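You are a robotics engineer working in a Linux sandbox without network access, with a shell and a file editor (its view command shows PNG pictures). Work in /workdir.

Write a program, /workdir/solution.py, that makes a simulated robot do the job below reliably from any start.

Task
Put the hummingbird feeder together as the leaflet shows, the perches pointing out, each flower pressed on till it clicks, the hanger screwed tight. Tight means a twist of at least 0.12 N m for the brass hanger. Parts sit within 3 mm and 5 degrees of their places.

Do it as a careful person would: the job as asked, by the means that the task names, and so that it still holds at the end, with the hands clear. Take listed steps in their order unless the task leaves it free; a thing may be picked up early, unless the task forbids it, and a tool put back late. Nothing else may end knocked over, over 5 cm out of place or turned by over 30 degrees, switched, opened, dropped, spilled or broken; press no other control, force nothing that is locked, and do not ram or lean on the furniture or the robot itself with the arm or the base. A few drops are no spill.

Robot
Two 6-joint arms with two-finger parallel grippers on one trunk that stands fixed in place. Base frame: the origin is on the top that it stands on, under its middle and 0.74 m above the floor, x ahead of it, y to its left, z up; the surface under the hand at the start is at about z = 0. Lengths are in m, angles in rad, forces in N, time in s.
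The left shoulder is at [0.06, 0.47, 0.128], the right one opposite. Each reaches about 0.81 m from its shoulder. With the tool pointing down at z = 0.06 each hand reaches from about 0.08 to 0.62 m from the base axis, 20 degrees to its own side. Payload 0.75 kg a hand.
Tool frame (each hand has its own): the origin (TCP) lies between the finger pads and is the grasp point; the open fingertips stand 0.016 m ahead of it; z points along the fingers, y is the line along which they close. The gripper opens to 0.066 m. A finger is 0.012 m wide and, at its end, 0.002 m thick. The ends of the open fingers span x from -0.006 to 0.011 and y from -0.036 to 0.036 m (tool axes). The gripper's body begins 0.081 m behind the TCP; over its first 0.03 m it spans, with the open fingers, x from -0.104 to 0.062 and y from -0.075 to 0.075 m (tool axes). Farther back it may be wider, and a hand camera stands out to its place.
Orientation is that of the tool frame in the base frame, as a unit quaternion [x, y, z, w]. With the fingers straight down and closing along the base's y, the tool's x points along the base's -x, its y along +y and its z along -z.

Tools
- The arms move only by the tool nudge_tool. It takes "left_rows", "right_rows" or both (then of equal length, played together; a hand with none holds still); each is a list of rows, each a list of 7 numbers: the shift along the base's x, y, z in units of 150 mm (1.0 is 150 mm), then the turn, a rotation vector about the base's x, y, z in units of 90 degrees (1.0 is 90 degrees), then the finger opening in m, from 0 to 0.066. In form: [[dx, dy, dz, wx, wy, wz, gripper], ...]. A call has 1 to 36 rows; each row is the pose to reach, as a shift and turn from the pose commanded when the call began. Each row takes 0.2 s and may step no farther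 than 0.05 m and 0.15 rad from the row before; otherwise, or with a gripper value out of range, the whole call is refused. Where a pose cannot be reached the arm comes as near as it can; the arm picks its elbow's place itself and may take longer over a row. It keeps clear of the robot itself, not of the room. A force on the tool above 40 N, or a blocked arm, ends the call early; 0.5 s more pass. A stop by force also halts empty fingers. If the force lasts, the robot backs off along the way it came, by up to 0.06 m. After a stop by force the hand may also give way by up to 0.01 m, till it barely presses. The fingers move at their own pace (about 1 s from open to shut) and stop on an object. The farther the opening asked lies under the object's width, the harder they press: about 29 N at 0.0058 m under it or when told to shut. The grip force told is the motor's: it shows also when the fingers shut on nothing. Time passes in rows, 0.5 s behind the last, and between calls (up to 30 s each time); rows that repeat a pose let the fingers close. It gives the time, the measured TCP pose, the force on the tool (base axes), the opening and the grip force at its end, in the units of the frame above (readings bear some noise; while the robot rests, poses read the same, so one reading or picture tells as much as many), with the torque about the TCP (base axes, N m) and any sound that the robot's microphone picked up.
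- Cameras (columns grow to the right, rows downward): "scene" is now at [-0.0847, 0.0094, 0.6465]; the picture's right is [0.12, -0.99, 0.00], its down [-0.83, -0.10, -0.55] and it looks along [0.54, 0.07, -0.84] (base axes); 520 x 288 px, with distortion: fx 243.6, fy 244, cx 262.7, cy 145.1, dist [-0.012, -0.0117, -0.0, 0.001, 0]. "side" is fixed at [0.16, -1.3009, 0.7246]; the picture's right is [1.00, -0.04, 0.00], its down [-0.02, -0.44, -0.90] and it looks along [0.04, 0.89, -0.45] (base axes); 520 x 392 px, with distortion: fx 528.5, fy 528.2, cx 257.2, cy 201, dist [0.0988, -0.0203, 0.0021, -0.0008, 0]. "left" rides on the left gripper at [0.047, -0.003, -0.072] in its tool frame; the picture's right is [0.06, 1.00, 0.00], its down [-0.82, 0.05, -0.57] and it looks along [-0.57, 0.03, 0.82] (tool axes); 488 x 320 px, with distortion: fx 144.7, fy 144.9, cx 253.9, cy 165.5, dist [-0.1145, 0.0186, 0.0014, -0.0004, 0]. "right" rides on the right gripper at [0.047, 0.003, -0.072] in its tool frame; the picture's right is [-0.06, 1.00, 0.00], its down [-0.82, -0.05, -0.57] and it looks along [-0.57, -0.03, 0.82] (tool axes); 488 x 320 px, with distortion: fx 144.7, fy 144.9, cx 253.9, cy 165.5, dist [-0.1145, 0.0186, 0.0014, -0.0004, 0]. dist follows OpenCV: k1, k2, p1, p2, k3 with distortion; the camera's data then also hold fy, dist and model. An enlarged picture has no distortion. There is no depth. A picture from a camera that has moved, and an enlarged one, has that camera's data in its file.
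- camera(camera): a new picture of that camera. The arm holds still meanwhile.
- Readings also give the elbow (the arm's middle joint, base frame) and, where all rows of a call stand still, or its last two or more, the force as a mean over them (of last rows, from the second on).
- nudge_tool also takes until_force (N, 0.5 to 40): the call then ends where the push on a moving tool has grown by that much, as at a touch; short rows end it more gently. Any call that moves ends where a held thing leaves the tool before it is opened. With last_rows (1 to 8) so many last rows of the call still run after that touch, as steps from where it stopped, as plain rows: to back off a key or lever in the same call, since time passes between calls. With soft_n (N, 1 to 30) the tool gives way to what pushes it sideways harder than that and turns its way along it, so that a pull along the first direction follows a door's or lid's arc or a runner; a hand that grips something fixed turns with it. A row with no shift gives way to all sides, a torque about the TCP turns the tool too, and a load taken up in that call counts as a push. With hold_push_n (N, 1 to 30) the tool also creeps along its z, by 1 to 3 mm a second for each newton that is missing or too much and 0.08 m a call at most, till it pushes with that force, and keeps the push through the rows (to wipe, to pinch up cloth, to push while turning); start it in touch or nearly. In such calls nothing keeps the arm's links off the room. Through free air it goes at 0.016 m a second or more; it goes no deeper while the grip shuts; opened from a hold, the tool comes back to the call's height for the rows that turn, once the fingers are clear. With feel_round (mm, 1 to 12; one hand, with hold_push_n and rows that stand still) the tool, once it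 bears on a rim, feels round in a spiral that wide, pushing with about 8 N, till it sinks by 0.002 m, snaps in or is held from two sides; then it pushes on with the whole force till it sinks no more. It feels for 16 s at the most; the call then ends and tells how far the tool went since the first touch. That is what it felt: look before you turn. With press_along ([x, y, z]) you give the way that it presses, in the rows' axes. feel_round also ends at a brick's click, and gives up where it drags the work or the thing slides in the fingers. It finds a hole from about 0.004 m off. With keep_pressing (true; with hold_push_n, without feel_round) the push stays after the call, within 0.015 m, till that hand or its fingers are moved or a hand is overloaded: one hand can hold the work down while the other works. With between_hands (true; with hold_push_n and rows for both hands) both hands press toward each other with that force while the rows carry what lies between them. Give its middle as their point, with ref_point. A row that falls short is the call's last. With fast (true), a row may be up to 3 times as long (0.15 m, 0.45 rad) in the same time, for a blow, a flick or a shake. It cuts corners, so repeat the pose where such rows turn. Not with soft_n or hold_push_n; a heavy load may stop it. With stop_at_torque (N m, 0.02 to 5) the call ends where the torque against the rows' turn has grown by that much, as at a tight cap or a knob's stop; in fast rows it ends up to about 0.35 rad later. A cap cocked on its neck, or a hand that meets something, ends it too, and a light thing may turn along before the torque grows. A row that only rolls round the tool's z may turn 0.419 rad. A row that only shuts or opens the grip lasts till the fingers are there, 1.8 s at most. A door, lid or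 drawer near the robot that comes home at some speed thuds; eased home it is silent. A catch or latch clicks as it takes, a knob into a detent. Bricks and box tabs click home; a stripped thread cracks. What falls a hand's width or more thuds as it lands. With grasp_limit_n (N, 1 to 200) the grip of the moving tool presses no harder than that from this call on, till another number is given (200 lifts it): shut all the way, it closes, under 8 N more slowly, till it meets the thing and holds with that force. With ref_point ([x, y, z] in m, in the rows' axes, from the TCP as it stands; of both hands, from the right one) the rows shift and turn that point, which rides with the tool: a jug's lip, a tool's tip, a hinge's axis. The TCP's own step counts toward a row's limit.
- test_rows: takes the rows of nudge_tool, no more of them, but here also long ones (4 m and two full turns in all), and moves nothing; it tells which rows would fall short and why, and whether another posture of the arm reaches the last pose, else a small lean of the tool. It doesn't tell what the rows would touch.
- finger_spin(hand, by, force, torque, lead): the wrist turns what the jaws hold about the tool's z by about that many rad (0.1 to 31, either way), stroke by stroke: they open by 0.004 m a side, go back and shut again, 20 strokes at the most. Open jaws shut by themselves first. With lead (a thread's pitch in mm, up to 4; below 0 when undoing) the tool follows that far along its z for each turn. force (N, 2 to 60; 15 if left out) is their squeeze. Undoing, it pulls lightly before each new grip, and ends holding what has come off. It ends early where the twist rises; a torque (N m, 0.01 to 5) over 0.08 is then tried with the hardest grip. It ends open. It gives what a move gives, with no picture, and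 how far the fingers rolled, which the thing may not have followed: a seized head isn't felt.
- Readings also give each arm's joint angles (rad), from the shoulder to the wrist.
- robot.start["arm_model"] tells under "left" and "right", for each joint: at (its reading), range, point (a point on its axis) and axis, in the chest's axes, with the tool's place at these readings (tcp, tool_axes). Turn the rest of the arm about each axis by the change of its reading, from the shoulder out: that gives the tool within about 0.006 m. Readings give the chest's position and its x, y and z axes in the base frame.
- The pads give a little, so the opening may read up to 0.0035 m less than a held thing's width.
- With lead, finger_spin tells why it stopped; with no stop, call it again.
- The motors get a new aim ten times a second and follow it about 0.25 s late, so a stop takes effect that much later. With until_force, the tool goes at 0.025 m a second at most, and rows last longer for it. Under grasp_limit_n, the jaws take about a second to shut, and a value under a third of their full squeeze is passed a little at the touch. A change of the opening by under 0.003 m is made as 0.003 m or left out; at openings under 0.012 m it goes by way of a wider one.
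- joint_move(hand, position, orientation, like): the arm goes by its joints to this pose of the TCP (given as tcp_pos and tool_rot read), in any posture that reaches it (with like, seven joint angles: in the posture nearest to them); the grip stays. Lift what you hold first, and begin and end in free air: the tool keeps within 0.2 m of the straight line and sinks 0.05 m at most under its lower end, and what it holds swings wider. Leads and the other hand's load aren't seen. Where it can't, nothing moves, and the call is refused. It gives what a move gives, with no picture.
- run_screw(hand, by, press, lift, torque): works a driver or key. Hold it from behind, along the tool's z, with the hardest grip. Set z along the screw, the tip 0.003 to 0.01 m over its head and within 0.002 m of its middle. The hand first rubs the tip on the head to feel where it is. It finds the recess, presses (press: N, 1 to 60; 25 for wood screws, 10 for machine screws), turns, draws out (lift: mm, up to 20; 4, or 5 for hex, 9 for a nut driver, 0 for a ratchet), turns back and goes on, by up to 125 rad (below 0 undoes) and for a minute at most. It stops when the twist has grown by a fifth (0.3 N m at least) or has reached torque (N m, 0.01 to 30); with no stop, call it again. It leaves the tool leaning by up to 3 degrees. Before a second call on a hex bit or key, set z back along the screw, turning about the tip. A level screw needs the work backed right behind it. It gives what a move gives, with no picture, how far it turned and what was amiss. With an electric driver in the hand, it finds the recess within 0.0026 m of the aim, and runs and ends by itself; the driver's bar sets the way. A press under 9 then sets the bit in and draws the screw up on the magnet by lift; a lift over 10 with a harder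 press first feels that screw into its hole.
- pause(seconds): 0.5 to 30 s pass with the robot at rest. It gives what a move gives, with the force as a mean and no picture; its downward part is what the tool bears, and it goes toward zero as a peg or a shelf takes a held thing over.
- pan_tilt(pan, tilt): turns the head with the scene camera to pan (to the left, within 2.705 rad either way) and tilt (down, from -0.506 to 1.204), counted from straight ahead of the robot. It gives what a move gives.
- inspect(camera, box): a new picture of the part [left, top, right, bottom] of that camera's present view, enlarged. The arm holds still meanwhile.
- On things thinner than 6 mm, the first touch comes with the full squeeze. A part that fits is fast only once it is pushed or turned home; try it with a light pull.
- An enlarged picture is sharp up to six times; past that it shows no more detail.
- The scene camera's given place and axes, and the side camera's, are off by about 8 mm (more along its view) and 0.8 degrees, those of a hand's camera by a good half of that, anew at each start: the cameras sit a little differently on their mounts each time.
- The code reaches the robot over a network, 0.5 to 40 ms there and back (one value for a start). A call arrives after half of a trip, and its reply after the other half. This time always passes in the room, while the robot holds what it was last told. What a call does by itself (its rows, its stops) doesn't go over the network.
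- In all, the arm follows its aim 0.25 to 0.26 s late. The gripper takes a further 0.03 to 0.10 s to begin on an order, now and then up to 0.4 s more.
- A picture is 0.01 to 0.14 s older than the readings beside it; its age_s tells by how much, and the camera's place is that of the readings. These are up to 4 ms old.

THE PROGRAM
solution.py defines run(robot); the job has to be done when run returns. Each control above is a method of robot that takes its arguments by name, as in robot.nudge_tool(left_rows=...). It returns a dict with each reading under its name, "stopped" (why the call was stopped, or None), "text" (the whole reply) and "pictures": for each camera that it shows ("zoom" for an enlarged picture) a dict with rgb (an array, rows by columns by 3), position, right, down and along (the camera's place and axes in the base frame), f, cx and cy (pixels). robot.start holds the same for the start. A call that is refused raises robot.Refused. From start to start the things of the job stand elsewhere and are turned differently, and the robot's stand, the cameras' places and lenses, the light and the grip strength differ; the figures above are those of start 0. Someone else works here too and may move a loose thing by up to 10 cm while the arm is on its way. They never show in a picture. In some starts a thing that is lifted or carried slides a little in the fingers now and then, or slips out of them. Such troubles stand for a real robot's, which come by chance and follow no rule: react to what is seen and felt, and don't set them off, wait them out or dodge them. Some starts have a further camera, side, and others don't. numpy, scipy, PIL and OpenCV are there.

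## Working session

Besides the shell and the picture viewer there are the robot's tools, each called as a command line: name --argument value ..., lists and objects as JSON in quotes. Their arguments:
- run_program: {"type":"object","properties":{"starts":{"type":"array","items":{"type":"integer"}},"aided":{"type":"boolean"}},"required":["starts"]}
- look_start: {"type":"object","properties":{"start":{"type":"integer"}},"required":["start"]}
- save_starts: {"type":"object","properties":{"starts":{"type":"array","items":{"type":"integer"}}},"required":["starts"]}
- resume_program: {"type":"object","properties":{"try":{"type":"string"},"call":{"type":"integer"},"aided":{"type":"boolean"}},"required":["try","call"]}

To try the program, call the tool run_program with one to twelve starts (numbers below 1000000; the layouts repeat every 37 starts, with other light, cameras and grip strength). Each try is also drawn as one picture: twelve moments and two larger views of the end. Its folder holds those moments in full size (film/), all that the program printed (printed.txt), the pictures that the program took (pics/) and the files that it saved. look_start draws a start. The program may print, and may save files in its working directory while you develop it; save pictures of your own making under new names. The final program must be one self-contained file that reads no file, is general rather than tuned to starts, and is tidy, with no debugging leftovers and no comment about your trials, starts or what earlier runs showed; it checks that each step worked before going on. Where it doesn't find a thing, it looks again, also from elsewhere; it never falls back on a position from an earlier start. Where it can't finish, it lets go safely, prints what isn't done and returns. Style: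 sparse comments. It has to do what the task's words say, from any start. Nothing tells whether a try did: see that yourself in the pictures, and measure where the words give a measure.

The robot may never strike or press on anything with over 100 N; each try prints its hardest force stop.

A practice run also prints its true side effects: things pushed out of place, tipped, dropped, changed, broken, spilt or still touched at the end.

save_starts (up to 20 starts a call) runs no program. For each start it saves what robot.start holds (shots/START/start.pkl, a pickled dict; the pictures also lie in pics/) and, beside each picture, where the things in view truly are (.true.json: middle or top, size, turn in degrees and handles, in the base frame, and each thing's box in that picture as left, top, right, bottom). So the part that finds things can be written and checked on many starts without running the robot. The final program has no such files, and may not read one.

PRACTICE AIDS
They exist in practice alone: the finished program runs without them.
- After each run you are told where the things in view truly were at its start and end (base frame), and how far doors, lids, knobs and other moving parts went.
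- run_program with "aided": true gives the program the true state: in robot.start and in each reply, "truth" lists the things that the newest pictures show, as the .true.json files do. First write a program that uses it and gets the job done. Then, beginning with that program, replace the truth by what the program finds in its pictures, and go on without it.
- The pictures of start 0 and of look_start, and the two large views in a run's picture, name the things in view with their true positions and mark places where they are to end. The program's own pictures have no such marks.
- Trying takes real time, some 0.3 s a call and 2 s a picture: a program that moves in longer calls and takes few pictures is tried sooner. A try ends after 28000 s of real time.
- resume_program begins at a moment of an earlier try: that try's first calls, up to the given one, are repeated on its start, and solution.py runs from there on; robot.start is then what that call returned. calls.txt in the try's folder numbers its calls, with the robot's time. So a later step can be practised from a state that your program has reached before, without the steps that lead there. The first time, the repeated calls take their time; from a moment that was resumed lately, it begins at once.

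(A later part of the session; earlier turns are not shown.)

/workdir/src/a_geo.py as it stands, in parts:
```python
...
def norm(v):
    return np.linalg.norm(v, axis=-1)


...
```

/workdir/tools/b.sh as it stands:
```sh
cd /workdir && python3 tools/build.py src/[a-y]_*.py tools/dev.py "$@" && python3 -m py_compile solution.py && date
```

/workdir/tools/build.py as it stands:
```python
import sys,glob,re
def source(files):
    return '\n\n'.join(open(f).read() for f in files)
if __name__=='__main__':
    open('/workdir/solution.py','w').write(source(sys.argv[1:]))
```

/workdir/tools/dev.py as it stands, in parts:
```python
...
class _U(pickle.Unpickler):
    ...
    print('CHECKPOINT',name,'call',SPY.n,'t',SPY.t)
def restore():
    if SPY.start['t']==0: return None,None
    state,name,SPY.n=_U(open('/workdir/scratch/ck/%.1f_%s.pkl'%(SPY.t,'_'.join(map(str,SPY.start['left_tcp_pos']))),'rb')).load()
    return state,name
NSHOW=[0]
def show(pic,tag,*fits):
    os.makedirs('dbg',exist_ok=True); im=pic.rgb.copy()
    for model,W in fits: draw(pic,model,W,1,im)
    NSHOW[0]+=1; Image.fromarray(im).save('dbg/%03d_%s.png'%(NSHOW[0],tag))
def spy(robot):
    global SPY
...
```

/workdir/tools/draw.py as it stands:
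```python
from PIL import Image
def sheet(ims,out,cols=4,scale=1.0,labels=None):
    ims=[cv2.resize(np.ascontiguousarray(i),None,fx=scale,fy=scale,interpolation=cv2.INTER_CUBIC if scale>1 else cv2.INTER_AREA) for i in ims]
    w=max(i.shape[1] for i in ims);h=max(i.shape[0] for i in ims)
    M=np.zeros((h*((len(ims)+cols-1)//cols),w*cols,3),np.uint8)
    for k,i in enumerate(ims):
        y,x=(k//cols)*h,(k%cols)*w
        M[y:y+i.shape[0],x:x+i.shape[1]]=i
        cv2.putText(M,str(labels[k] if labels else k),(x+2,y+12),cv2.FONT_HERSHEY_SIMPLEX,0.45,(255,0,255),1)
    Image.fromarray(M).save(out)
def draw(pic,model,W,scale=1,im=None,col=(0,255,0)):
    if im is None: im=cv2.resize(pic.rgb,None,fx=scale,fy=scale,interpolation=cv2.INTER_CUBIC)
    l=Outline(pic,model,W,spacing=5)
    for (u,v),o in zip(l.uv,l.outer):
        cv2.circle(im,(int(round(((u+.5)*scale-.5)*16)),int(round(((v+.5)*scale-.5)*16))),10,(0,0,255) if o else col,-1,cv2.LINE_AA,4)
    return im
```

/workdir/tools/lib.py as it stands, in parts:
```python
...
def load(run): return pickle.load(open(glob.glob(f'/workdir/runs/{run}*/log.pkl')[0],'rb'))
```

```bash
cd /workdir && cat src/a_geo.py src/b_chain.py src/c_picture.py
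```

```text
import copy

import cv2
import numpy as np
from scipy.optimize import least_squares
from scipy.spatial import ConvexHull
from scipy.spatial.transform import Rotation

X, Y, Z = np.eye(3)
DEG = np.pi / 180


def norm(v):
    return np.linalg.norm(v, axis=-1)


def unit(v):
    v = np.asarray(v, float)
    return v / np.maximum(norm(v), 1e-12)[..., None]


def rot(w):
    return cv2.Rodrigues(np.asarray(w, float))[0]


def rotvec(R):
    return Rotation.from_matrix(R[:3, :3]).as_rotvec()


def pose(p=(0, 0, 0), R=None):
    T = np.eye(4)
    T[:3, 3] = p
    if R is not None:
        T[:3, :3] = R
    return T


def turn(w):
    return pose(R=rot(w))


def inv(T):
    return pose(-T[:3, :3].T @ T[:3, 3], T[:3, :3].T)


def apply(T, P):
    return np.asarray(P, float) @ T[:3, :3].T + T[:3, 3]


def angle(a, b):
    return np.arctan2(norm(np.cross(a, b)), np.dot(a, b))


def align(a, b):
    """The least rotation that takes direction a to b."""
    return rot(unit(np.cross(a, b)) * angle(a, b))


def heading(a):
    return np.array([np.cos(a), np.sin(a), 0.0])


def wrap(a, period=2 * np.pi):
    return (a + period / 2) % period - period / 2


def frame(z, x):
    z = unit(z)
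    y = unit(np.cross(z, x))
    return np.column_stack([np.cross(y, z), y, z])


def along(a, b, step):
    n = max(1, int(norm(b - a) / step))
    return a + (np.arange(n)[:, None] + 0.5) / n * (b - a), np.tile(unit(b - a), (n, 1))


class Tube:
    """A cylinder about the z of its frame, hollow if inner is given."""

    def __init__(self, outer, z0, z1, inner=0.0, at=(0, 0, 0), R=None, solid=True, drawn="tbs"):
        self.outer, self.inner, self.z0, self.z1 = outer, inner, z0, z1
        self.T, self.solid, self.drawn = pose(at, R), solid, drawn
        self.back = inv(self.T)

    def moved(self, T):
        T = T @ self.T
        return Tube(self.outer, self.z0, self.z1, self.inner, T[:3, 3], T[:3, :3], self.solid, self.drawn)

    def hit(self, eye, dirs, grow=0.0):
        o, d = apply(self.back, eye), dirs @ self.T[:3, :3]
        a = np.maximum(d[:, 0] ** 2 + d[:, 1] ** 2, 1e-12)
        mid = -(d[:, :2] @ o[:2]) / a
        near = o[0] ** 2 + o[1] ** 2 - a * mid ** 2

        def span(r):
            half = np.sqrt(np.maximum(r * r - near, 0) / a)
            return mid - half, mid + half

        dz = np.where(np.abs(d[:, 2]) < 1e-9, 1e-9, d[:, 2])
        s0, s1 = (self.z0 - grow - o[2]) / dz, (self.z1 + grow - o[2]) / dz
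        t0, t1 = span(self.outer + grow)
        t0, t1 = np.maximum(t0, np.minimum(s0, s1)), np.minimum(t1, np.maximum(s0, s1))
        if self.inner:
            h0, h1 = span(self.inner - grow)
            t0 = np.where((t0 >= h0) & (t0 < h1), h1, t0)
        return np.where((t0 < t1) & (t1 > 0), t0, np.inf)

    def distance(self, P):
        Q = apply(self.back, P)
        r = np.hypot(Q[:, 0], Q[:, 1])
        a = np.maximum(r - self.outer, self.inner - r) if self.inner else r - self.outer
        b = np.maximum(Q[:, 2] - self.z1, self.z0 - Q[:, 2])
        return np.hypot(np.maximum(a, 0), np.maximum(b, 0)) + np.minimum(np.maximum(a, b), 0)

    def edges(self, eye, step):
        o, out = apply(self.back, eye), []
        circles = dict(t=(self.outer, self.z1), b=(self.outer, self.z0),
                       T=(self.inner, self.z1), B=(self.inner, self.z0))
        for key, (r, z) in circles.items():
            if key in self.drawn:
                n = max(8, int(2 * np.pi * r / step))
                c, s = np.cos(np.arange(n) * 2 * np.pi / n), np.sin(np.arange(n) * 2 * np.pi / n)
                out.append((np.column_stack([r * c, r * s, np.full(n, z)]), np.column_stack([-s, c, 0 * c])))
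        far = np.hypot(o[0], o[1])
        if "s" in self.drawn and far > self.outer:
            for side in (-1, 1):
                p = self.outer * heading(np.arctan2(o[1], o[0]) + side * np.arccos(self.outer / far))
                out.append(along(p + Z * self.z0, p + Z * self.z1, step))
        return [(apply(self.T, P), D @ self.T[:3, :3].T) for P, D in out]


class Block:
    """The convex hull of some corners."""

    def __init__(self, corners, solid=True, lines=None):
        self.corners, self.solid = np.array(corners, float), solid
        hull = ConvexHull(self.corners)
        self.planes = hull.equations[np.unique(hull.equations.round(5), axis=0, return_index=True)[1]]
        on = np.abs(self.corners @ self.planes[:, :3].T + self.planes[:, 3]) < 1e-3
        self.lines = lines if lines is not None else [
            (i, j) for i in range(len(on)) for j in range(i) if (on[i] & on[j]).sum() > 1]

    def moved(self, T):
        return Block(apply(T, self.corners), self.solid, self.lines)

    def hit(self, eye, dirs, grow=0.0):
        slope = dirs @ self.planes[:, :3].T
        slope = np.where(np.abs(slope) < 1e-9, 1e-9, slope)
        t = (np.reshape(grow, (-1, 1)) - (self.planes[:, :3] @ eye + self.planes[:, 3])) / slope
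        t0, t1 = np.where(slope < 0, t, -np.inf).max(1), np.where(slope > 0, t, np.inf).min(1)
        return np.where((t0 < t1) & (t1 > 0), t0, np.inf)

    def distance(self, P):
        return (P @ self.planes[:, :3].T + self.planes[:, 3]).max(1)

    def edges(self, eye, step):
        return [along(self.corners[i], self.corners[j], step) for i, j in self.lines]


def box(xs, ys, zs, T=np.eye(4), **options):
    return Block(apply(T, [(x, y, z) for x in xs for y in ys for z in zs]), **options)


def first_hit(shapes, eye, dirs, grow=0.0):
    t = np.full(len(dirs), np.inf)
    for shape in shapes:
        if shape.solid:
            t = np.minimum(t, shape.hit(eye, dirs, grow))
    return t


class Model:
    """Shapes, each with the name of its colour."""

    def __init__(self, colour, shapes):
        self.shapes, self.colours = list(shapes), [colour] * len(shapes)

    def plus(self, other, T=np.eye(4)):
        both = Model(None, self.shapes + [shape.moved(T) for shape in other.shapes])
        both.colours = self.colours + other.colours
        return both

    def distance(self, P):
        return np.min([shape.distance(P) for shape in self.shapes if shape.solid], 0)

    def edges(self, eye, step, gap):
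        """Visible edge points, their directions, the side of the background (0: neither) and their shapes."""
        found = [(P, D, np.full(len(P), k)) for k, shape in enumerate(self.shapes) for P, D in shape.edges(eye, step)]
        P, D, owner = (np.concatenate(v) for v in zip(*found))
        far, dirs = norm(P - eye), unit(P - eye)
        solid = np.array([shape.solid for shape in self.shapes])[owner]
        seen = norm(np.cross(dirs, D)) > 0.12
        for k, shape in enumerate(self.shapes):
            if shape.solid:
                seen &= shape.hit(eye, dirs, np.where((owner == k) | ~solid, -0.03, 0.03)) > far
        P, D = P[seen], D[seen]
        side = unit(np.cross(D, P - eye)) * gap
        free = np.isinf(first_hit(self.shapes, eye, unit(np.vstack([P + side, P - side]) - eye))).reshape(2, -1)
        return P, D, free[0].astype(int) - free[1], owner[seen]
JOINTS = [0, 1, 3, 4, 5, 6]


def read_pose(reply, hand):
    return pose(np.array(reply[hand + "_tcp_pos"]) * 1000,
                Rotation.from_quat(reply[hand + "_tool_rot"]).as_matrix())


def twist(A, B):
    """Shift and turn, in base axes, from pose A to pose B."""
    return np.r_[B[:3, 3] - A[:3, 3], rotvec(B[:3, :3] @ A[:3, :3].T)]


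class Chain:
    """Kinematics of one arm."""

    def __init__(self, start, hand):
        model = start["arm_model"][hand]
        chest = pose(np.array(start["chest position"]) * 1000, np.array(start["chest axes"]).T)
        self.home = np.array(model["at"])[JOINTS]
        self.low, self.high = np.array(model["range"])[JOINTS].T
        self.points = apply(chest, np.array(model["point"])[JOINTS] * 1000)
        self.axes = unit(np.array(model["axis"])[JOINTS] @ chest[:3, :3].T)
        tool = np.array(model["tool_axes"])
        self.tool = chest @ pose(np.array(model["tcp"]) * 1000, frame(tool[2], tool[0]))

    def links(self, q):
        T, points, axes = np.eye(4), [], []
        for point, axis, by in zip(self.points, self.axes, q - self.home):
            points.append(apply(T, point))
            axes.append(T[:3, :3] @ axis)
            R = rot(axis * by)
            T = T @ pose(point - R @ point, R)
        return T @ self.tool, np.array(points), np.array(axes)

    def forward(self, q):
        return self.links(q)[0]

    def jacobian(self, q):
        T, points, axes = self.links(q)
        return T, np.vstack([np.cross(axes, T[:3, 3] - points).T, axes.T])

    def refine(self, goal, q):
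        for _ in range(40):
            T, J = self.jacobian(q)
            e = twist(T, goal)
            if norm(e[:3]) < 0.005 and norm(e[3:]) < 2e-5:
                return q
            W = np.array([1, 1, 1, 200, 200, 200])
            J = J * W[:, None]
            dq = np.linalg.solve(J.T @ J + 4 * np.eye(6), J.T @ (e * W))
            q = q + dq * min(1, 0.4 / np.abs(dq).max())
        return None

    def inverse(self, goal, margin=0.08):
        """The elbow-up joint angles for a tool pose, or None if it is out of reach."""
        wrist = apply(goal, apply(inv(self.tool), self.points[4])) - self.points[0]
        was = self.points[4] - self.points[0]
        swing = wrap(np.arctan2(wrist[1], wrist[0]) - np.arctan2(was[1], was[0])) * self.axes[0, 2]
        q = np.array([self.home[0] + swing, 0.2, 1.5, 0, 1.4, 0])
        T, _, axes = self.links(q)
        q[5] = rotvec(goal @ inv(T)) @ axes[5]
        q = self.refine(goal, q)
        if q is None:
            return None
        q[5] = wrap(q[5])
        return q if (q > self.low + margin).all() and (q < self.high - margin).all() else None
class Picture:
    """One picture with its lens. `place` is the camera's pose; `hidden` lists models in the way, with their poses."""

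    def __init__(self, data):
        self.rgb = np.asarray(data["rgb"])
        self.height, self.width = self.rgb.shape[:2]
        self.f = float(data["f"])
        self.K = np.array([[self.f, 0, data["cx"]], [0, data.get("fy", self.f), data["cy"]], [0, 0, 1]], float)
        self.dist = np.array(data.get("dist", np.zeros(5)), float)
        self.place = pose(np.array(data["position"]) * 1000, frame(data["along"], data["right"]))
        self.smooth = cv2.GaussianBlur(self.rgb.astype(np.float32), (0, 0), 0.7)
        self.tints, self.hidden = {}, []

    def project(self, P):
        P = np.atleast_2d(P)
        z = np.maximum(P[:, 2], 0.35 * np.hypot(P[:, 0], P[:, 1]) + 1e-6)
        x, y = P[:, 0] / z, P[:, 1] / z
        if self.dist.any():
            k1, k2, p1, p2, k3 = self.dist
            r = x * x + y * y
            x, y = x * k + 2 * p1 * x * y + p2 * (r + 2 * x * x), y * k + 2 * p2 * x * y + p1 * (r + 2 * y * y)
        return np.column_stack([x * self.K[0, 0] + self.K[0, 2], y * self.K[1, 1] + self.K[1, 2]])

    def rays(self, uv):
        uv = np.asarray(uv, float).reshape(-1, 1, 2)
        xy = cv2.undistortPointsIter(uv, self.K, self.dist, None, None, (cv2.TERM_CRITERIA_COUNT, 30, 0))[:, 0]
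        return unit(np.column_stack([xy, np.ones(len(xy))]))

    def pixels(self, P):
        return self.project(apply(inv(self.place), P))

    def ground(self, uv, z):
        dirs = self.rays(uv) @ self.place[:3, :3].T
        return self.place[:3, 3] + dirs * ((z - self.place[2, 3]) / np.minimum(dirs[:, 2], -0.05))[:, None]

    def clear(self, P):
        """Which of these points nothing hides."""
        free = np.ones(len(P), bool)
        for model, T in self.hidden:
            eye, Q = apply(inv(T), self.place[:3, 3]), apply(inv(T), P)
            free &= first_hit(model.shapes, eye, unit(Q - eye), 0.6) > norm(Q - eye)
        return free

    def shows(self, uv, border=0):
        return ((uv >= border) & (uv <= np.array([self.width, self.height]) - 1 - border)).all(1)


def sample(image, uv):
    uv = np.asarray(uv, np.float32)
    return cv2.remap(image, uv[..., 0], uv[..., 1], cv2.INTER_LINEAR, borderMode=cv2.BORDER_REPLICATE)


def enlarged(robot, camera, lens, uv):
    size = np.array([lens.width, lens.height])
    low, high = np.clip(uv.min(0), 0, size), np.clip(uv.max(0), 0, size)
    half = size / 2 * np.clip(((high - low) / size).max(), 1 / 6, 1)
    middle = np.clip((low + high) / 2, half, size - half)
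    reply = robot.inspect(camera=camera, box=[int(round(v)) for v in (*(middle - half), *(middle + half))])
    return Picture(reply["pictures"]["zoom"])


def ball(centre, radius):
    return centre + radius * unit([(x, y, z) for x in (-1, 0, 1) for y in (-1, 0, 1) for z in (-1, 0, 1)])
```

```bash
cd /workdir && cat src/d_fit.py src/e_parts.py
```

```text
def ramp(v, lo, hi):
    return np.clip((v - lo) / (hi - lo), 0, 1)


def tint(pic, name):
    """How well each pixel suits a part's colour, from 0 to 1."""
    if name not in pic.tints:
        h, s, v = np.moveaxis(cv2.cvtColor(pic.smooth / 255, cv2.COLOR_RGB2HSV), 2, 0)

        def hue(mid, full, none):
            return ramp(np.abs(wrap(h - mid, 360)), none, full)

        if name == "red":
            out = hue(-8, 15, 23) * ramp(s, 0.15, 0.35) * ramp(v, 0.05, 0.12)
        elif name == "yellow":
            out = hue(52, 12, 20) * ramp(s, 0.42, 0.62) * ramp(v, 0.1, 0.25)
        elif name == "brass":
            out = hue(45, 14, 24) * ramp(s, 0.48, 0.68) * ramp(v, 0.08, 0.2)
        elif name == "green":
            out = hue(112, 30, 45) * ramp(s, 0.25, 0.42)
        elif name == "teal":
            out = hue(174, 14, 26) * ramp(s, 0.25, 0.45) * ramp(v, 0.1, 0.25)
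        elif name == "dark":
            out = ramp(v, 0.5, 0.2) * ramp(s * v, 0.16, 0.08)
        else:
            out = ramp(pic.smooth.min(2) / 255, 0.3, 1.0) * 2.5
        pic.tints[name] = out.astype(np.float32)
    return pic.tints[name]


class Outline:
    """The edges that a picture should show of a model at the pose W."""

    def __init__(self, pic, model, W, spacing=4.0):
        self.pic, T = pic, inv(pic.place) @ W
        eye = inv(T)[:3, 3]
        pixel = norm(eye) / pic.f
        P, D, side, owner = model.edges(eye, spacing * pixel, 1.5 * pixel)
        Q, D = apply(T, P), D @ T[:3, :3].T
        uv = pic.project(Q)
        keep = pic.shows(uv, 3) & (Q[:, 2] > 15) & pic.clear(apply(W, P))
        self.share = (keep & (side != 0)).sum() / max(1, (side != 0).sum())
        P, Q, D, uv, side = P[keep], Q[keep], D[keep], uv[keep], side[keep]
        self.P, self.uv, self.outer, self.colours = P, uv, side != 0, np.array(model.colours)[owner[keep]]
        self.tangent = unit(pic.project(Q + 0.05 * D) - uv)
        away = pic.project(Q + 0.05 * unit(np.cross(D, Q)) * np.where(side < 0, -1, 1)[:, None]) - uv
        self.normal = self.tangent[:, ::-1] * [1, -1]
        self.normal *= np.sign((self.normal * away).sum(1))[:, None]

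    def search(self, reach):
        """Find the places and strengths of the best steps in the picture across each edge point."""
        s = np.arange(-reach - 3, reach + 4)
        grid = self.uv[:, None] + s[None, :, None] * self.normal[:, None]
        line = sum(sample(self.pic.smooth, grid + k * self.tangent[:, None]) for k in (-1.3, 0, 1.3)) / 3
        step = norm(line[:, 2:] - line[:, :-2])
        a, b, c = step[:, 1:-3], step[:, 2:-2], step[:, 3:-1]
        strength = np.where((b >= a) & (b > c), b * b / (b * b + 14.0 ** 2), 0)
        place = s[3:-3] + 0.5 * (a - c) / np.minimum(a - 2 * b + c, -1e-6) * (strength > 0)
        own = np.zeros(grid.shape[:2])
        for colour in set(self.colours):
            own[self.colours == colour] = sample(tint(self.pic, colour), grid[self.colours == colour])
        drop = ramp(own[:, 1:-5] - own[:, 5:-1], -0.02, 0.2)
        strength = strength * np.where(self.outer[:, None], 0.08 + drop, 0.6)
        best = np.argsort(-strength, 1)[:, :6]
        self.steps, self.strength = np.take_along_axis(place, best, 1), np.take_along_axis(strength, best, 1)

    def pull(self, W, blur):
        """Normal equations for a shift and turn of the model in its own axes."""
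        T = inv(self.pic.place) @ W
        Q = apply(T, self.P)
        uv = self.pic.project(Q)
        G = np.column_stack([((self.pic.project(Q + 0.01 * a) - uv) * self.normal).sum(1) for a in T[:3, :3].T]) * 100
        J = np.hstack([G, np.cross(self.P, G)])
        off = self.steps - ((uv - self.uv) * self.normal).sum(1)[:, None]
        self.met = np.minimum(1, (self.strength * np.exp(-0.5 * (off / 1.2) ** 2)).max(1) / 0.5)
        share = self.strength * np.exp(-0.5 * (off / blur) ** 2)
        total = share.sum(1) + 1e-9
        weight = total / (total + 0.15) * np.minimum(1, total + 0.3) * min(1, 80 / len(total)) / (0.5 * blur) ** 2
        return J.T @ (J * weight[:, None]), J.T @ (weight * (share * off).sum(1) / total)


def nudged(T, d):
    """T shifted and turned by d, in its own axes."""
    return T @ pose(d[:3], rot(d[3:]))


def difference(A, B):
    """The nudge from A to B."""
    off = inv(A) @ B
    return np.r_[off[:3, 3], rotvec(off)]


def trust(shift, degrees, R=np.eye(3)):
    """Weights for a prior with these spreads along and about the axes R."""
    both = np.kron(np.eye(2), R)
    return both @ np.diag(np.r_[np.broadcast_to(shift, 3), np.broadcast_to(degrees, 3) * DEG] ** -2.0) @ both.T


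class Fit:
    """A model's edges pulled onto those of some pictures. `score` is the share of its outline that was met.

    The prior holds the weights of six deviations from `expected`, the first guess if there is none."""

    def __init__(self, pics, model, W, reach, prior, expected=None):
        expected = W if expected is None else expected
        self.W, self.score, self.inner, self.share = W, 0.0, 0.0, 0.0
        for span, blurs in ((reach, np.geomspace(reach / 2, 2, 6)), (5, (2, 1.5, 1.2, 1, 1)), (3, (1, 0.8, 0.8))):
            lines = [Outline(pic, model, W) for pic in pics]
            lines = [line for line in lines if line.outer.sum() >= 8]
            if not lines:
                return
            for line in lines:
                line.search(int(span))
            for blur in blurs:
                H, g = map(sum, zip(*(line.pull(W, blur) for line in lines)))
                damping = np.diag([0.02] * 3 + [30] * 3)
                W = nudged(W, np.linalg.solve(H + prior + damping, g + prior @ difference(W, expected)))
        self.W, self.weights, self.share = W, H, max(line.share for line in lines)
        self.score = np.mean([line.met[line.outer].mean() for line in lines])
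        self.inner = np.mean([line.met[~line.outer].sum() / max(8, (~line.outer).sum()) for line in lines])


def slide(pic, model, W, reach):
    """Swing the model across the picture to where its outline suits its colour best."""
    line = Outline(pic, model, W, spacing=6.0)
    if line.outer.sum() < 8:
        return W, 0.0
    stride = max(1.5, reach / 14)
    s = np.arange(-14, 15) * stride
    shifts, score = np.stack(np.meshgrid(s, s), -1).reshape(-1, 1, 2), 0
    for colour in set(line.colours[line.outer]):
        own = cv2.GaussianBlur(tint(pic, colour), (0, 0), stride * 0.7)
        mine = line.outer & (line.colours == colour)
        uv, out = line.uv[mine] + shifts, 1.5 * stride * line.normal[mine]
        score += np.clip(sample(own, uv - out) - sample(own, uv + out), -0.2, 0.6).sum(1) / 0.6 / line.outer.sum()
    best = np.argmax(score * (1 - 0.1 * (norm(shifts[:, 0]) / reach) ** 2))
    a, b = pic.rays(line.uv.mean(0) + [(0, 0), shifts[best, 0]]) @ pic.place[:3, :3].T
    eye, middle = pic.place[:3, 3], apply(W, line.P.mean(0))
    return pose((align(a, b) - np.eye(3)) @ (middle - eye)) @ W, score[best]
QUARTERS = [turn(Z * k * np.pi / 2) for k in range(4)]


def hanger_shapes():
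    shapes = [Tube(12, 0, 16), Tube(2.3, 16, 50, drawn="s")]
    for k in range(16):
        out = np.array([np.cos(k * np.pi / 8), 0, np.sin(k * np.pi / 8)])
        shapes.append(Tube(2.3, -2.75, 2.75, at=out * 12.6 + Z * 62.6, R=frame(np.cross(out, Y), Y), drawn="s"))
    return shapes


def basin_shapes():
    shapes = [Tube(70, 29, 30, 67, drawn="tT"), Tube(69.8, 1.7, 29, 65, drawn="b"), Tube(65, 1, 3, drawn=""),
              Tube(8, 3, 54, drawn="s")]
    for T in QUARTERS:
        at = apply(T, [46, 0, 0])
        shapes += [box((66, 92), (-9.05, 9.05), (0.55, 7.5), T), box((79.1, 86.9), (-3.9, 3.9), (7.5, 21.7), T),
                   Tube(8.1, 3, 43.6, at=at, drawn="s"), Tube(5.45, 30, 45.6, at=at, drawn="t")]
    return shapes


ROD = Model("brass", [Tube(2.5, 54, 94, drawn="ts")])
MODELS = dict(
    basin=Model("white", basin_shapes()).plus(ROD),
    perch=Model("red", [
        box((-7.35, 7.35), (-7.35, 7.35), (0, 16)), box((-4.45, 4.45), (-4.45, 4.45), (15.99, 16.01), solid=False),
        box((6.35, 31), (-2.9, 2.9), (0.8, 5.4)), Tube(2.8, -24, 24, at=(31, 0, 3), R=rot(X * np.pi / 2))]),
    gasket=Model("teal", [Tube(70, 8.2, 10.5, 62.7, drawn="tbT"), Tube(65, 0, 8.2, 62.7, drawn="bB")]),
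    cover=Model("red", [Tube(74.2, 0, 9.5, drawn="tb"), Tube(16, 9.5, 34, 8.4, drawn="tTs")] + [
        Tube(8.2, 0, 9.5, at=apply(T, [46, 0, 0]), solid=False, drawn="t") for T in QUARTERS]),
    guard=Model("dark", [Tube(4, 1.5, 15.3, drawn="s"), Tube(3, 0, 2, drawn="b"), Tube(7.45, 15.3, 23.4),
                         Tube(5.5, 20, 24.8, drawn="t")]),
    flower=Model("yellow", [
        Tube(11.4, 0, 20, 9.1, drawn="bsB"), Tube(4.5, 20, 20.7, drawn="t", solid=False), Tube(8, 20, 20.6, drawn="")] + [
        Tube(8.85, 20, 22.4, at=9.1 * heading(k * 0.4 * np.pi), drawn="tb") for k in range(5)]),
    moat=Model("green", [Tube(25, 20, 21, 21.8, drawn="tT"), Tube(22, 0, 20, 21, drawn="b"),
                         Tube(21.8, 0, 3, 3.5, drawn=""), Tube(8, 3, 25, 3.5, drawn="tTs")]),
    hanger=Model("brass", hanger_shapes()))


def fingers(gap):
    tip = [(x, y, 15.3) for y in (0, 1.5) for x in (8, -2)]
    waist = [(x, y, -25) for y in (4, 20) for x in (15.8, -16.6)]
    knee = [(x, y, z) for y in (4.5, 23) for x, z in ((23, -40), (30, -50), (26, -60), (-25, -55))]
    shapes = []
    for side in (-1, 1):
        for corners, lines in ((tip + waist, [(0, 1), (0, 2), (0, 4), (2, 6), (1, 5)]), (waist + knee, [])):
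            shapes.append(Block([(x, side * (gap / 2 + y), z) for x, y, z in corners], lines=lines))
    return Model("dark", shapes)
```

```bash
cd /workdir && cat src/f_arm.py src/g_calibrate.py src/h_find.py scratch/exp.py
```

```text
DOWN = np.diag([-1.0, 1.0, -1.0])
ROW_UNITS = np.array([150] * 3 + [np.pi / 2] * 3)


class Trouble(Exception):
    """A step went wrong in a way that a fresh attempt may mend."""


def downward(p, yaw, tilt=0.0):
    """A tool pose with the camera on the side `yaw`; a tilt above 0 lowers the camera."""
    return pose(p, rot(Z * (yaw + np.pi)) @ rot(-Y * tilt) @ DOWN)


def raised(T, by):
    return pose(Z * by) @ T


class Arm:
    """One arm, moved in true poses: zero errors and the friction of its joints are made up for."""

    def __init__(self, robot, hand):
        self.robot, self.hand = robot, hand
        self.chain = Chain(robot.start, hand)
        self.lens = Picture(robot.start["pictures"][hand])
        self.told_mount = inv(read_pose(robot.start, hand)) @ self.lens.place
        self.mount = self.told_mount
        self.offsets = np.zeros(6)
        self.note(robot.start)
        self.opening, self.load = min(self.gap, 66), None
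        self.aim, self.way = self.q.copy(), np.zeros(6)
        self.play = np.array([7, 9, 7, 3, 3, 3]) * 1e-3
        self.doubt = np.tile(np.diag([15e-3, 4e-3]) ** 2, (6, 1, 1))

    def note(self, reply):
        self.reply = reply
        told = np.array(reply[self.hand + "_joint angles"])[JOINTS]
        q = self.chain.refine(read_pose(reply, self.hand), told)
        self.q = told if q is None else q
        self.gap = reply[self.hand + "_finger_gap"] * 1000
        self.force = np.array(reply[self.hand + "_contact_force"])

    @property
    def tool(self):
        return self.chain.forward(self.q + self.offsets)

    def joints_for(self, T):
        q = self.chain.inverse(T)
        if q is None:
            return None
        q = q - self.offsets
        return q if (q > self.chain.low + 0.08).all() and (q < self.chain.high - 0.08).all() else None

    def send(self, aims, **options):
        """Command these joint angles, one after the other. Gives the reason if the robot stopped."""
        steps = [self.aim]
        for q in aims:
            step = twist(self.chain.forward(steps[-1]), self.chain.forward(q))
            n = int(max(norm(step[:3]) / 47, norm(step[3:]) / 0.14)) + 1
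            steps += list(np.linspace(steps[-1], q, n + 1)[1:])
        for first in range(1, len(steps), 24):
            part, start = steps[first:first + 24], self.chain.forward(self.aim)
            rows = [[*twist(start, self.chain.forward(q)) / ROW_UNITS, self.opening / 1000] for q in part]
            self.note(self.robot.nudge_tool(**{self.hand + "_rows": rows}, **options))
            self.aim = part[-1].copy()
            if self.reply["stopped"]:
                self.aim = self.q.copy()
                self.doubt[:, 0, 0] += 15e-3 ** 2
                return self.reply["stopped"]

    def follow(self, path, free=True):
        """Run through joint angles, leading each joint by its play. In free air, learn from where it ends."""
        aims, last, aim, began = [], self.q, self.aim, self.q
        for q in path:
            moves = np.abs(q - last) > 8e-4
            self.way = np.where(moves, np.sign(q - last), self.way)
            aim = np.where(moves, q + self.way * self.play, aim)
            last = np.where(moves, q, last)
            aims.append(aim)
        stopped = self.send(aims)
        if stopped:
            raise Trouble(f"the {self.hand} arm was stopped: {stopped}")
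        if free:
            self.learn(began)

    def learn(self, began):
        """A Kalman step for each joint: how far off the aim is, and how wide the play."""
        far = norm(self.q - began)
        for j, P in enumerate(self.doubt):
            P += np.diag([0.04 * far + 5e-4, 3e-4]) ** 2
            h = np.array([1, self.way[j]])
            miss = self.aim[j] - self.q[j] - self.way[j] * self.play[j]
            if abs(self.q[j] - began[j]) < 1e-3 and -2 * self.play[j] < miss * self.way[j] < 0:
                continue
            gain = P @ h / (h @ P @ h + (2.5e-3 + min(0.02 * far, 4e-3)) ** 2)
            P -= np.outer(gain, h @ P)
            self.aim[j] -= gain[0] * miss
            self.play[j] = np.clip(self.play[j] + gain[1] * miss, 1e-3, 0.03)

    def limber(self):
        """Rock all joints to and fro to learn their play."""
        middle = self.q
        for side in (1, -1, 1, -1, 1, -1):
            self.follow([middle + side * np.array([6, 6, -6, 6, 6, 6]) * s for s in (5e-4, 1.5e-3)])

    def line(self, goal, start=None, step=35.0):
        """Joint angles along a straight line of the tool's point."""
        q0 = self.q if start is None else start
        q1 = self.joints_for(goal)
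        if q1 is None:
            raise Trouble(f"the {self.hand} arm cannot reach {goal[:3, 3].round()}")
        p0 = self.chain.forward(q0 + self.offsets)[:3, 3]
        turns = [self.chain.forward(q0 + (q1 - q0) * s + self.offsets) for s in np.linspace(0, 1, 9)]
        turned = 8 * max(norm(twist(A, B)[3:]) for A, B in zip(turns, turns[1:]))
        n = int(max(norm(goal[:3, 3] - p0) / step, turned / 0.11)) + 1
        path = []
        for s in np.arange(1, n + 1) / n:
            q = q0 + (q1 - q0) * s + self.offsets
            q = self.chain.refine(pose(p0 + (goal[:3, 3] - p0) * s, self.chain.forward(q)[:3, :3]), q)
            if q is None:
                raise Trouble(f"the {self.hand} arm finds no way to {goal[:3, 3].round()}")
            path.append(q - self.offsets)
        return path

    def move(self, *goals, step=35.0, free=True):
        path = []
        for goal in goals:
            path += self.line(goal, path[-1] if path else None, step)
        before = path[-2] if len(path) > 1 else self.q
        if norm(path[-1] - before) > 0.03:
            path.insert(-1, path[-1] + unit(before - path[-1]) * 0.012)
        self.follow(path, free)

    def within_reach(self, T):
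        """T, leant toward the shoulder as far as it takes to reach its point."""
        axis = unit(np.cross(T[:3, 3] - self.chain.points[0], Z))
        for lean in range(0, 60, 5):
            leant = pose(T[:3, 3], rot(axis * lean * DEG) @ T[:3, :3])
            if self.joints_for(leant) is not None:
                return leant
        return T

    def miss(self, goal):
        return goal[:3, 3] - self.tool[:3, 3]

    def settle(self, goal, within=0.5, tries=4):
        for _ in range(tries):
            if norm(self.miss(goal) * [1, 1, 0.5]) < within:
                break
            self.move(goal)

    def grip(self, opening, **options):
        self.opening = float(np.clip(opening, 0, 66))
        self.send([self.aim], **options)
        return self.gap

    def picture(self, P):
        """An enlarged picture of the hand's camera that takes in these points."""
        uv = self.lens.project(apply(inv(self.tool @ self.mount), P))
        pic = enlarged(self.robot, self.hand, self.lens, uv)
        told = pic.place @ inv(self.told_mount)
        q = self.chain.refine(told, self.q)
        pic.told, pic.q = pic.place, self.q if q is None else q
        pic.tool = self.chain.forward(pic.q + self.offsets)
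        pic.place = pic.tool @ self.mount
        pic.hidden = [(fingers(self.gap), pic.tool)]
        return pic

    def facing(self, point, distance, yaw, tilt=0.0, lean=22 * DEG):
        """The tool pose from which the camera sees a point `lean` off the fingers' direction."""
        T = downward((0, 0, 0), yaw, tilt)
        seen = self.mount[:3, 3] + distance * np.array([-np.sin(lean), 0, np.cos(lean)])
        return pose(point - apply(T, seen)) @ T
def mount_from_fingers(arm, pics):
    """Where the camera sits on the hand, from the fingers in these pictures."""
    seen = [copy.copy(pic) for pic in pics]
    for pic in seen:
        pic.place, pic.hidden = np.eye(4), []
    model, told = fingers(arm.gap), inv(arm.told_mount)
    starts = [slide(seen[0], model, nudged(told, [0, 0, dz, 0, 0, 0]), seen[0].f / 12)[0] for dz in (-4, 0, 4)]
    best = max((Fit(seen, model, W, 12, trust(5, 0.4), told) for W in starts + [inv(arm.mount)]), key=lambda f: f.score)
    if best.score > 0.5:
        arm.mount = inv(best.W)
    return best.score > 0.5


def solve_offsets(arm, sights, guess):
    """Zero errors of the joints, and the basin's pose, from how the camera saw the basin in several postures."""
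    def basin(x):
        return pose([x[6], x[7], 0]) @ guess @ turn(Z * x[8] * DEG)

    def misfit(x):
        out = [x[:6] / 3, x[6:] / [10, 10, 3]]
        for q, seen, root in sights:
            camera = arm.chain.forward(q + x[:6] * DEG) @ arm.mount
            out.append(root @ difference(seen, inv(camera) @ basin(x)))
        return np.concatenate(out)

    x = least_squares(misfit, np.r_[arm.offsets / DEG, 0, 0, 0], loss="soft_l1", f_scale=2).x
    arm.offsets = x[:6] * DEG
    return basin(x), np.median(norm(misfit(x)[9:].reshape(-1, 6)))


def whitening(fit):
    spread = np.linalg.inv(fit.weights + trust(50, 20)) * 4 + np.linalg.inv(trust(0.3, 0.12))
    return np.linalg.cholesky(np.linalg.inv(spread)).T


def calibrate(arm, guess):
    model, pics, sights, basin = MODELS["basin"], [], [], guess
    toward = guess[:3, 3] - arm.chain.points[0]
    home = np.arctan2(toward[1], toward[0]) + np.pi
    views = ((300, 0, 0), (240, 0, 22), (240, 50, -22), (235, 100, 0), (330, 40, 0), (240, -30, -22), (235, -90, 15))
    for distance, yaw, tilt in views:
        middle = apply(basin, [0, 0, 20])
        T = arm.facing(middle, distance, home + yaw * DEG, tilt * DEG, 26 * DEG)
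        for _ in range(10):
            if arm.joints_for(T) is None:
                T = pose(middle) @ turn(unit(np.cross(toward, Z)) * 4 * DEG) @ pose(-middle) @ T
        if arm.joints_for(T) is None:
            continue
        arm.move(T)
        tips = apply(arm.tool, [(x, y, z) for x in (-5, 20) for y in (-48, 48) for z in (15, -10)])
        pic = arm.picture(np.vstack([ball(apply(basin, [0, 0, 20]), 105 if sights else 150), tips]))
        pics.append(pic)
        if len(pics) in (1, 3):
            mount_from_fingers(arm, pics)
        pic.place = pic.tool @ arm.mount
        W = slide(pic, model, basin, pic.f * (0.05 if sights else 0.2))[0]
        starts = [W @ turn(Z * a * DEG) for a in ((0, -5, 5) if len(sights) < 3 else (0,))]
        fit = max((Fit([pic], model, Fit([pic], model, S, 16, trust(20, 3)).W, 6, trust(20, 3)) for S in starts),
                  key=lambda f: f.score)
        if fit.score > 0.6:
            sights.append((pic.q, inv(pic.place) @ fit.W, whitening(fit)))
            basin, misfit = solve_offsets(arm, sights, guess)
        print(arm.hand, round(fit.score, 2), arm.offsets / DEG, basin[:3, 3], misfit)
    mount_from_fingers(arm, pics)
    basin, misfit = solve_offsets(arm, sights, guess)
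    arm.limber()
    print(arm.hand, arm.offsets / DEG, basin[:3, 3], misfit, difference(arm.told_mount, arm.mount) / np.r_[1, 1, 1, DEG, DEG, DEG], arm.play * 1000)
    return basin
MIDDLES = dict(basin=(0, 0, 20), perch=(13, 0, 7), gasket=(0, 0, 6), cover=(0, 0, 10), guard=(0, 0, 15),
               flower=(0, 0, 13), moat=(0, 0, 12), hanger=(0, 0, 34))
RADII = dict(basin=97, perch=33, gasket=72, cover=76, guard=16, flower=21, moat=29, hanger=45)


def surface(model):
    """Points all over the edges of a model."""
    return np.vstack([P for eye in (X, Y) for shape in model.shapes for P, _ in shape.edges(eye * 500 + 30, 2.5)])


POINTS = {kind: surface(model) for kind, model in MODELS.items()}


def attitudes(kind):
    """The ways a part may lie, each with a handicap for being unlikely."""
    def round_(count, R=np.eye(3), handicap=0.0, period=360):
        return [(rot(Z * DEG * period * k / count) @ R, handicap) for k in range(count)]

    def tipped(degrees, spin=0):
        return rot(Y * degrees * DEG) @ rot(Z * spin * DEG)

    if kind == "perch":
        return (round_(24) + round_(24, tipped(-22), 0.02) + round_(24, tipped(20), 0.02)
                + round_(24, rot(X * 0.35), 0.02) + round_(24, rot(-X * 0.35), 0.02) + round_(24, tipped(-157), 0.08)
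                + round_(18, tipped(-90), 0.1) + round_(18, tipped(-30, 0) @ rot(X * np.pi / 2), 0.1)
                + round_(18, tipped(-30, 0) @ rot(-X * np.pi / 2), 0.1))
    if kind == "flower":
        return (round_(5, period=72) + round_(5, tipped(180), 0.05, 72) + round_(20, tipped(77), 0.02)
                + round_(20, tipped(72, 36), 0.02) + round_(10, tipped(35), 0.06) + round_(12, tipped(105), 0.06))
    if kind == "guard":
        return round_(1) + round_(1, tipped(180), 0.05) + round_(20, tipped(78), 0.02) + round_(12, tipped(110), 0.06)
    if kind == "hanger":
        return sum((round_(30, tipped(92, spin)) for spin in (0, 45, 90, 135)), round_(8, period=180))
    if kind == "moat":
        return round_(1) + round_(1, tipped(165), 0.08) + round_(16, tipped(85), 0.08)
    if kind == "gasket":
        return round_(1) + round_(1, tipped(180), 0.08)
    return round_(9, period=90)


def middle_of(kind, W):
    return apply(W, MIDDLES[kind])


def resting(kind, R, at, floor):
    W = pose(at - R @ MIDDLES[kind], R)
    return raised(W, floor - apply(W, POINTS[kind])[:, 2].min())


def identify(pic, kind, at, floor=5.0, reach=14.0):
    """The best fit of a part of this kind about a place on the table."""
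    model, trials = MODELS[kind], []
    pixels = pic.f / norm(at - pic.place[:3, 3])
    for R, handicap in attitudes(kind):
        W = resting(kind, R, at, floor)
        W = pose(pic.ground(pic.pixels(at), middle_of(kind, W)[2])[0] - middle_of(kind, W)) @ W
        W, score = slide(pic, model, W, reach * pixels)
        trials.append((score - handicap, handicap, W))
    best, tried = None, []
    for score, handicap, W in sorted(trials, key=lambda t: -t[0]):
        alike = sum(angle(W[:3, 2], V[:3, 2]) < 0.6 for V in tried)
        if len(tried) == 7 or score < 0.15:
            break
        if alike < 3:
            tried.append(W)
            fit = Fit([pic], model, W, np.clip(3 * pixels, 6, 16), trust(10, 12))
            fit = Fit([pic], model, fit.W, 6, trust(10, 12), W)
            fit.worth = fit.score + 0.4 * fit.inner - handicap
            if best is None or fit.worth > best.worth:
                best = fit
    return best
def park(arm):
    s=1 if arm.hand=='left' else -1
    travel(arm,downward([270,s*560,200],np.pi),150)
def travel(arm,T,h=130):
    a=arm.tool; arm.move(*([arm.within_reach(raised(a,h-a[2,3]))] if a[2,3]<h else []),*([arm.within_reach(raised(T,h-T[2,3]))] if T[2,3]<h else []),T)
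def look(arm,kind,W,rad,tag,prior,reach=14,slid=0.06,model=None,hidden=(),c=(0,0,10)):
    model=model or MODELS[kind]
    pic=arm.picture(ball(apply(W,c),rad)); pic.hidden+=list(hidden)
    if slid: W=slide(pic,model,W,pic.f*slid)[0]
    f=Fit([pic],model,W,reach,prior); show(pic,tag,(model,f.W))
    print(tag,'score %.2f inner %.2f share %.2f'%(f.score,f.inner,f.share),f.W[:3,3],'axis',f.W[:3,2]/DEG*[1,1,0],'yaw %.1f'%(np.arctan2(f.W[1,0],f.W[0,0])/DEG))
    return f.W
def yaw_of(W): return np.arctan2(W[1,0],W[0,0])
def centred(H,c):
    y=H[:3,:3].T@Y; k=np.argmax(np.abs(y)*[1,1,0])
    return y,k
def inhand(arm,kind,H,rad,tag,c=(0,0,10),prior=None):
    pic=arm.picture(ball(apply(arm.tool@H,c),rad))
    f=Fit([pic],MODELS[kind],pic.tool@H,14,trust([3,0.3,3],[1,5,1],H[:3,:3].T) if prior is None else prior); show(pic,tag,(MODELS[kind],f.W))
    H2=inv(pic.tool)@f.W; d=twist(H,H2); print(tag,'score %.2f inner %.2f'%(f.score,f.inner),'gap',arm.gap,'moved (tool axes)',d[:3],d[3:]/DEG)
    return H2
def side_shot(P,r,tag,cam='side'):
    lens=Picture(STATE[cam]); pic=enlarged(SPY,cam,lens,lens.pixels(ball(np.array(P),r))); show(pic,tag)
def find(arm,kind,at,yaw=np.pi):
    at=np.array(at,float); arm.opening=66
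    travel(arm,arm.within_reach(arm.facing(at,175+RADII[kind],yaw,-10*DEG)))
    pic=arm.picture(ball(at,RADII[kind]+25)); t=time.time(); f=identify(pic,kind,at); show(pic,'find',(MODELS[kind],f.W))
    print('find',kind,'score %.2f inner %.2f'%(f.score,f.inner),f.W[:3,3],f.W[:3,2],'%.1f s'%(time.time()-t)); return f.W
def pick(arm,kind,W,G,opening,above,centre,prior=None,**kw):
    arm.opening=opening; travel(arm,W@G@pose(-Z*40))
    W2=look(arm,kind,W,RADII[kind]+8,'pre',trust(5,4) if prior is None else prior,c=MIDDLES[kind],slid=0.03)
    if kind in('guard','moat','gasket'): W2=pose(W2[:3,3],align(W[:3,2],W2[:3,2])@W[:3,:3])
    W=W2
    arm.move(W@G@pose(-Z*above)); arm.settle(W@G@pose(-Z*above),0.8); arm.move(W@G,step=5); print('miss',arm.miss(W@G))
    arm.grip(0,**kw); print('gap',arm.gap,arm.reply[arm.hand+'_finger_force']); H=inv(arm.tool)@W
    c=apply(H,centre); H=pose(c*[1,0,1]-inv(G)[:3,:3]@centre,inv(G)[:3,:3])
    arm.move(raised(arm.tool,25),step=10)
    return H
def rel(A,B): return difference(A,B)/np.r_[1,1,1,DEG,DEG,DEG]
def lower(arm,T,zs):
    for z in zs:
        arm.move(raised(T,z),free=False,step=2); print(z,-arm.miss(T),arm.force)
        if -arm.miss(T)[2]-z>4: break
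def run(robot):
    global STATE
    robot=spy(robot); STATE,name=restore()
    L=STATE['L']; R=STATE['R']; B=STATE['B']
    for k,c in ((0,[285,78,15]),(2,[157,366,13]),(3,[219,363,18])):
        W=find(L,'perch',c)
        H=pick(L,'perch',W,downward([2.5,0,5+15.3],np.pi),26,14,np.array([0,0,8]))
        seat=QUARTERS[k]@pose([83,0,7.5]); T=B@seat@inv(H)
        travel(L,raised(T,45))
        H=inhand(L,'perch',H,18,'held')
        B=look(L,'basin',B,75,'basin',trust(5,0.3),hidden=[(MODELS['perch'],L.tool@H)],slid=0,c=apply(seat,[-35,0,0]))
        T=B@seat@inv(H); L.move(raised(T,17)); L.settle(raised(T,17),0.5,6); print('miss',L.miss(raised(T,17)))
        lower(L,T,(13,8,2,-3))
        L.grip(22); L.move(raised(L.tool,45),step=15,free=False)
        B=look(L,'basin',B,75,'basin',trust(5,0.3),slid=0,c=apply(seat,[-35,0,0]))
        W=look(L,'perch',B@seat,40,'after',trust(10,3),c=(13,0,8),slid=0)
        print('perch in basin',rel(B@seat,W))
    STATE['B']=B; checkpoint(STATE,'perches')
    W=find(L,'gasket',[391,264,15]); W=pose(W[:3,3],align(Z,W[:3,2]))
    G=downward([2.5,66.3,2+15.3],np.pi)
    H=pick(L,'gasket',W,G,22,14,np.array([0,66.3,6]))
    side_shot(L.tool[:3,3]-Y*60,90,'gasket')
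    H=inhand(L,'gasket',H,70,'held',prior=trust(3,5))
    seat=turn(Z*-45*DEG)@pose([0,0,21.8]); T=B@seat@inv(H); travel(L,raised(T,85),140)
    H=inhand(L,'gasket',H,70,'held',prior=trust(3,5))
    B=look(L,'basin',B,95,'basin',trust(5,0.3),hidden=[(MODELS['gasket'],L.tool@H)],slid=0)
    T=B@seat@inv(H); L.move(raised(T,14)); L.settle(raised(T,14),0.7); side_shot(apply(B,[0,0,30]),90,'gasket')
    lower(L,T,(10,6,2,-1,-3)); side_shot(apply(B,[0,0,30]),90,'gasket')
    L.grip(18); L.move(raised(L.tool,110),step=15,free=False); side_shot(apply(B,[0,0,30]),90,'gasket')
    W=look(L,'gasket',B@seat,80,'after',trust(10,3),slid=0); print('gasket in basin',rel(B@seat,W))
    park(L); STATE['B']=B; checkpoint(STATE,'gasket')
```

```bash
cd /workdir && python3 - <<'E'
s=open('tools/dev.py').read()
a=s.index("def restore():"); b=s.index("NSHOW=")
s=s[:a]+'''def restore():
    if SPY.start['t']==0: return None,None
    key=np.r_[SPY.t/100,SPY.start['left_tcp_pos']]
    def far(f):
        v=np.array(list(map(float,os.path.basename(f)[:-4].split('_')))); v[0]/=100
        return np.linalg.norm(v-key)
    f=min(glob.glob('/workdir/scratch/ck/*.pkl'),key=far); print('restore',f,far(f))
    state,name,SPY.n=_U(open(f,'rb')).load()
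    return state,name
'''+s[b:]
open('tools/dev.py','w').write(s)
E
sh tools/b.sh scratch/exp.py
```

```text
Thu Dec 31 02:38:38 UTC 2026
```

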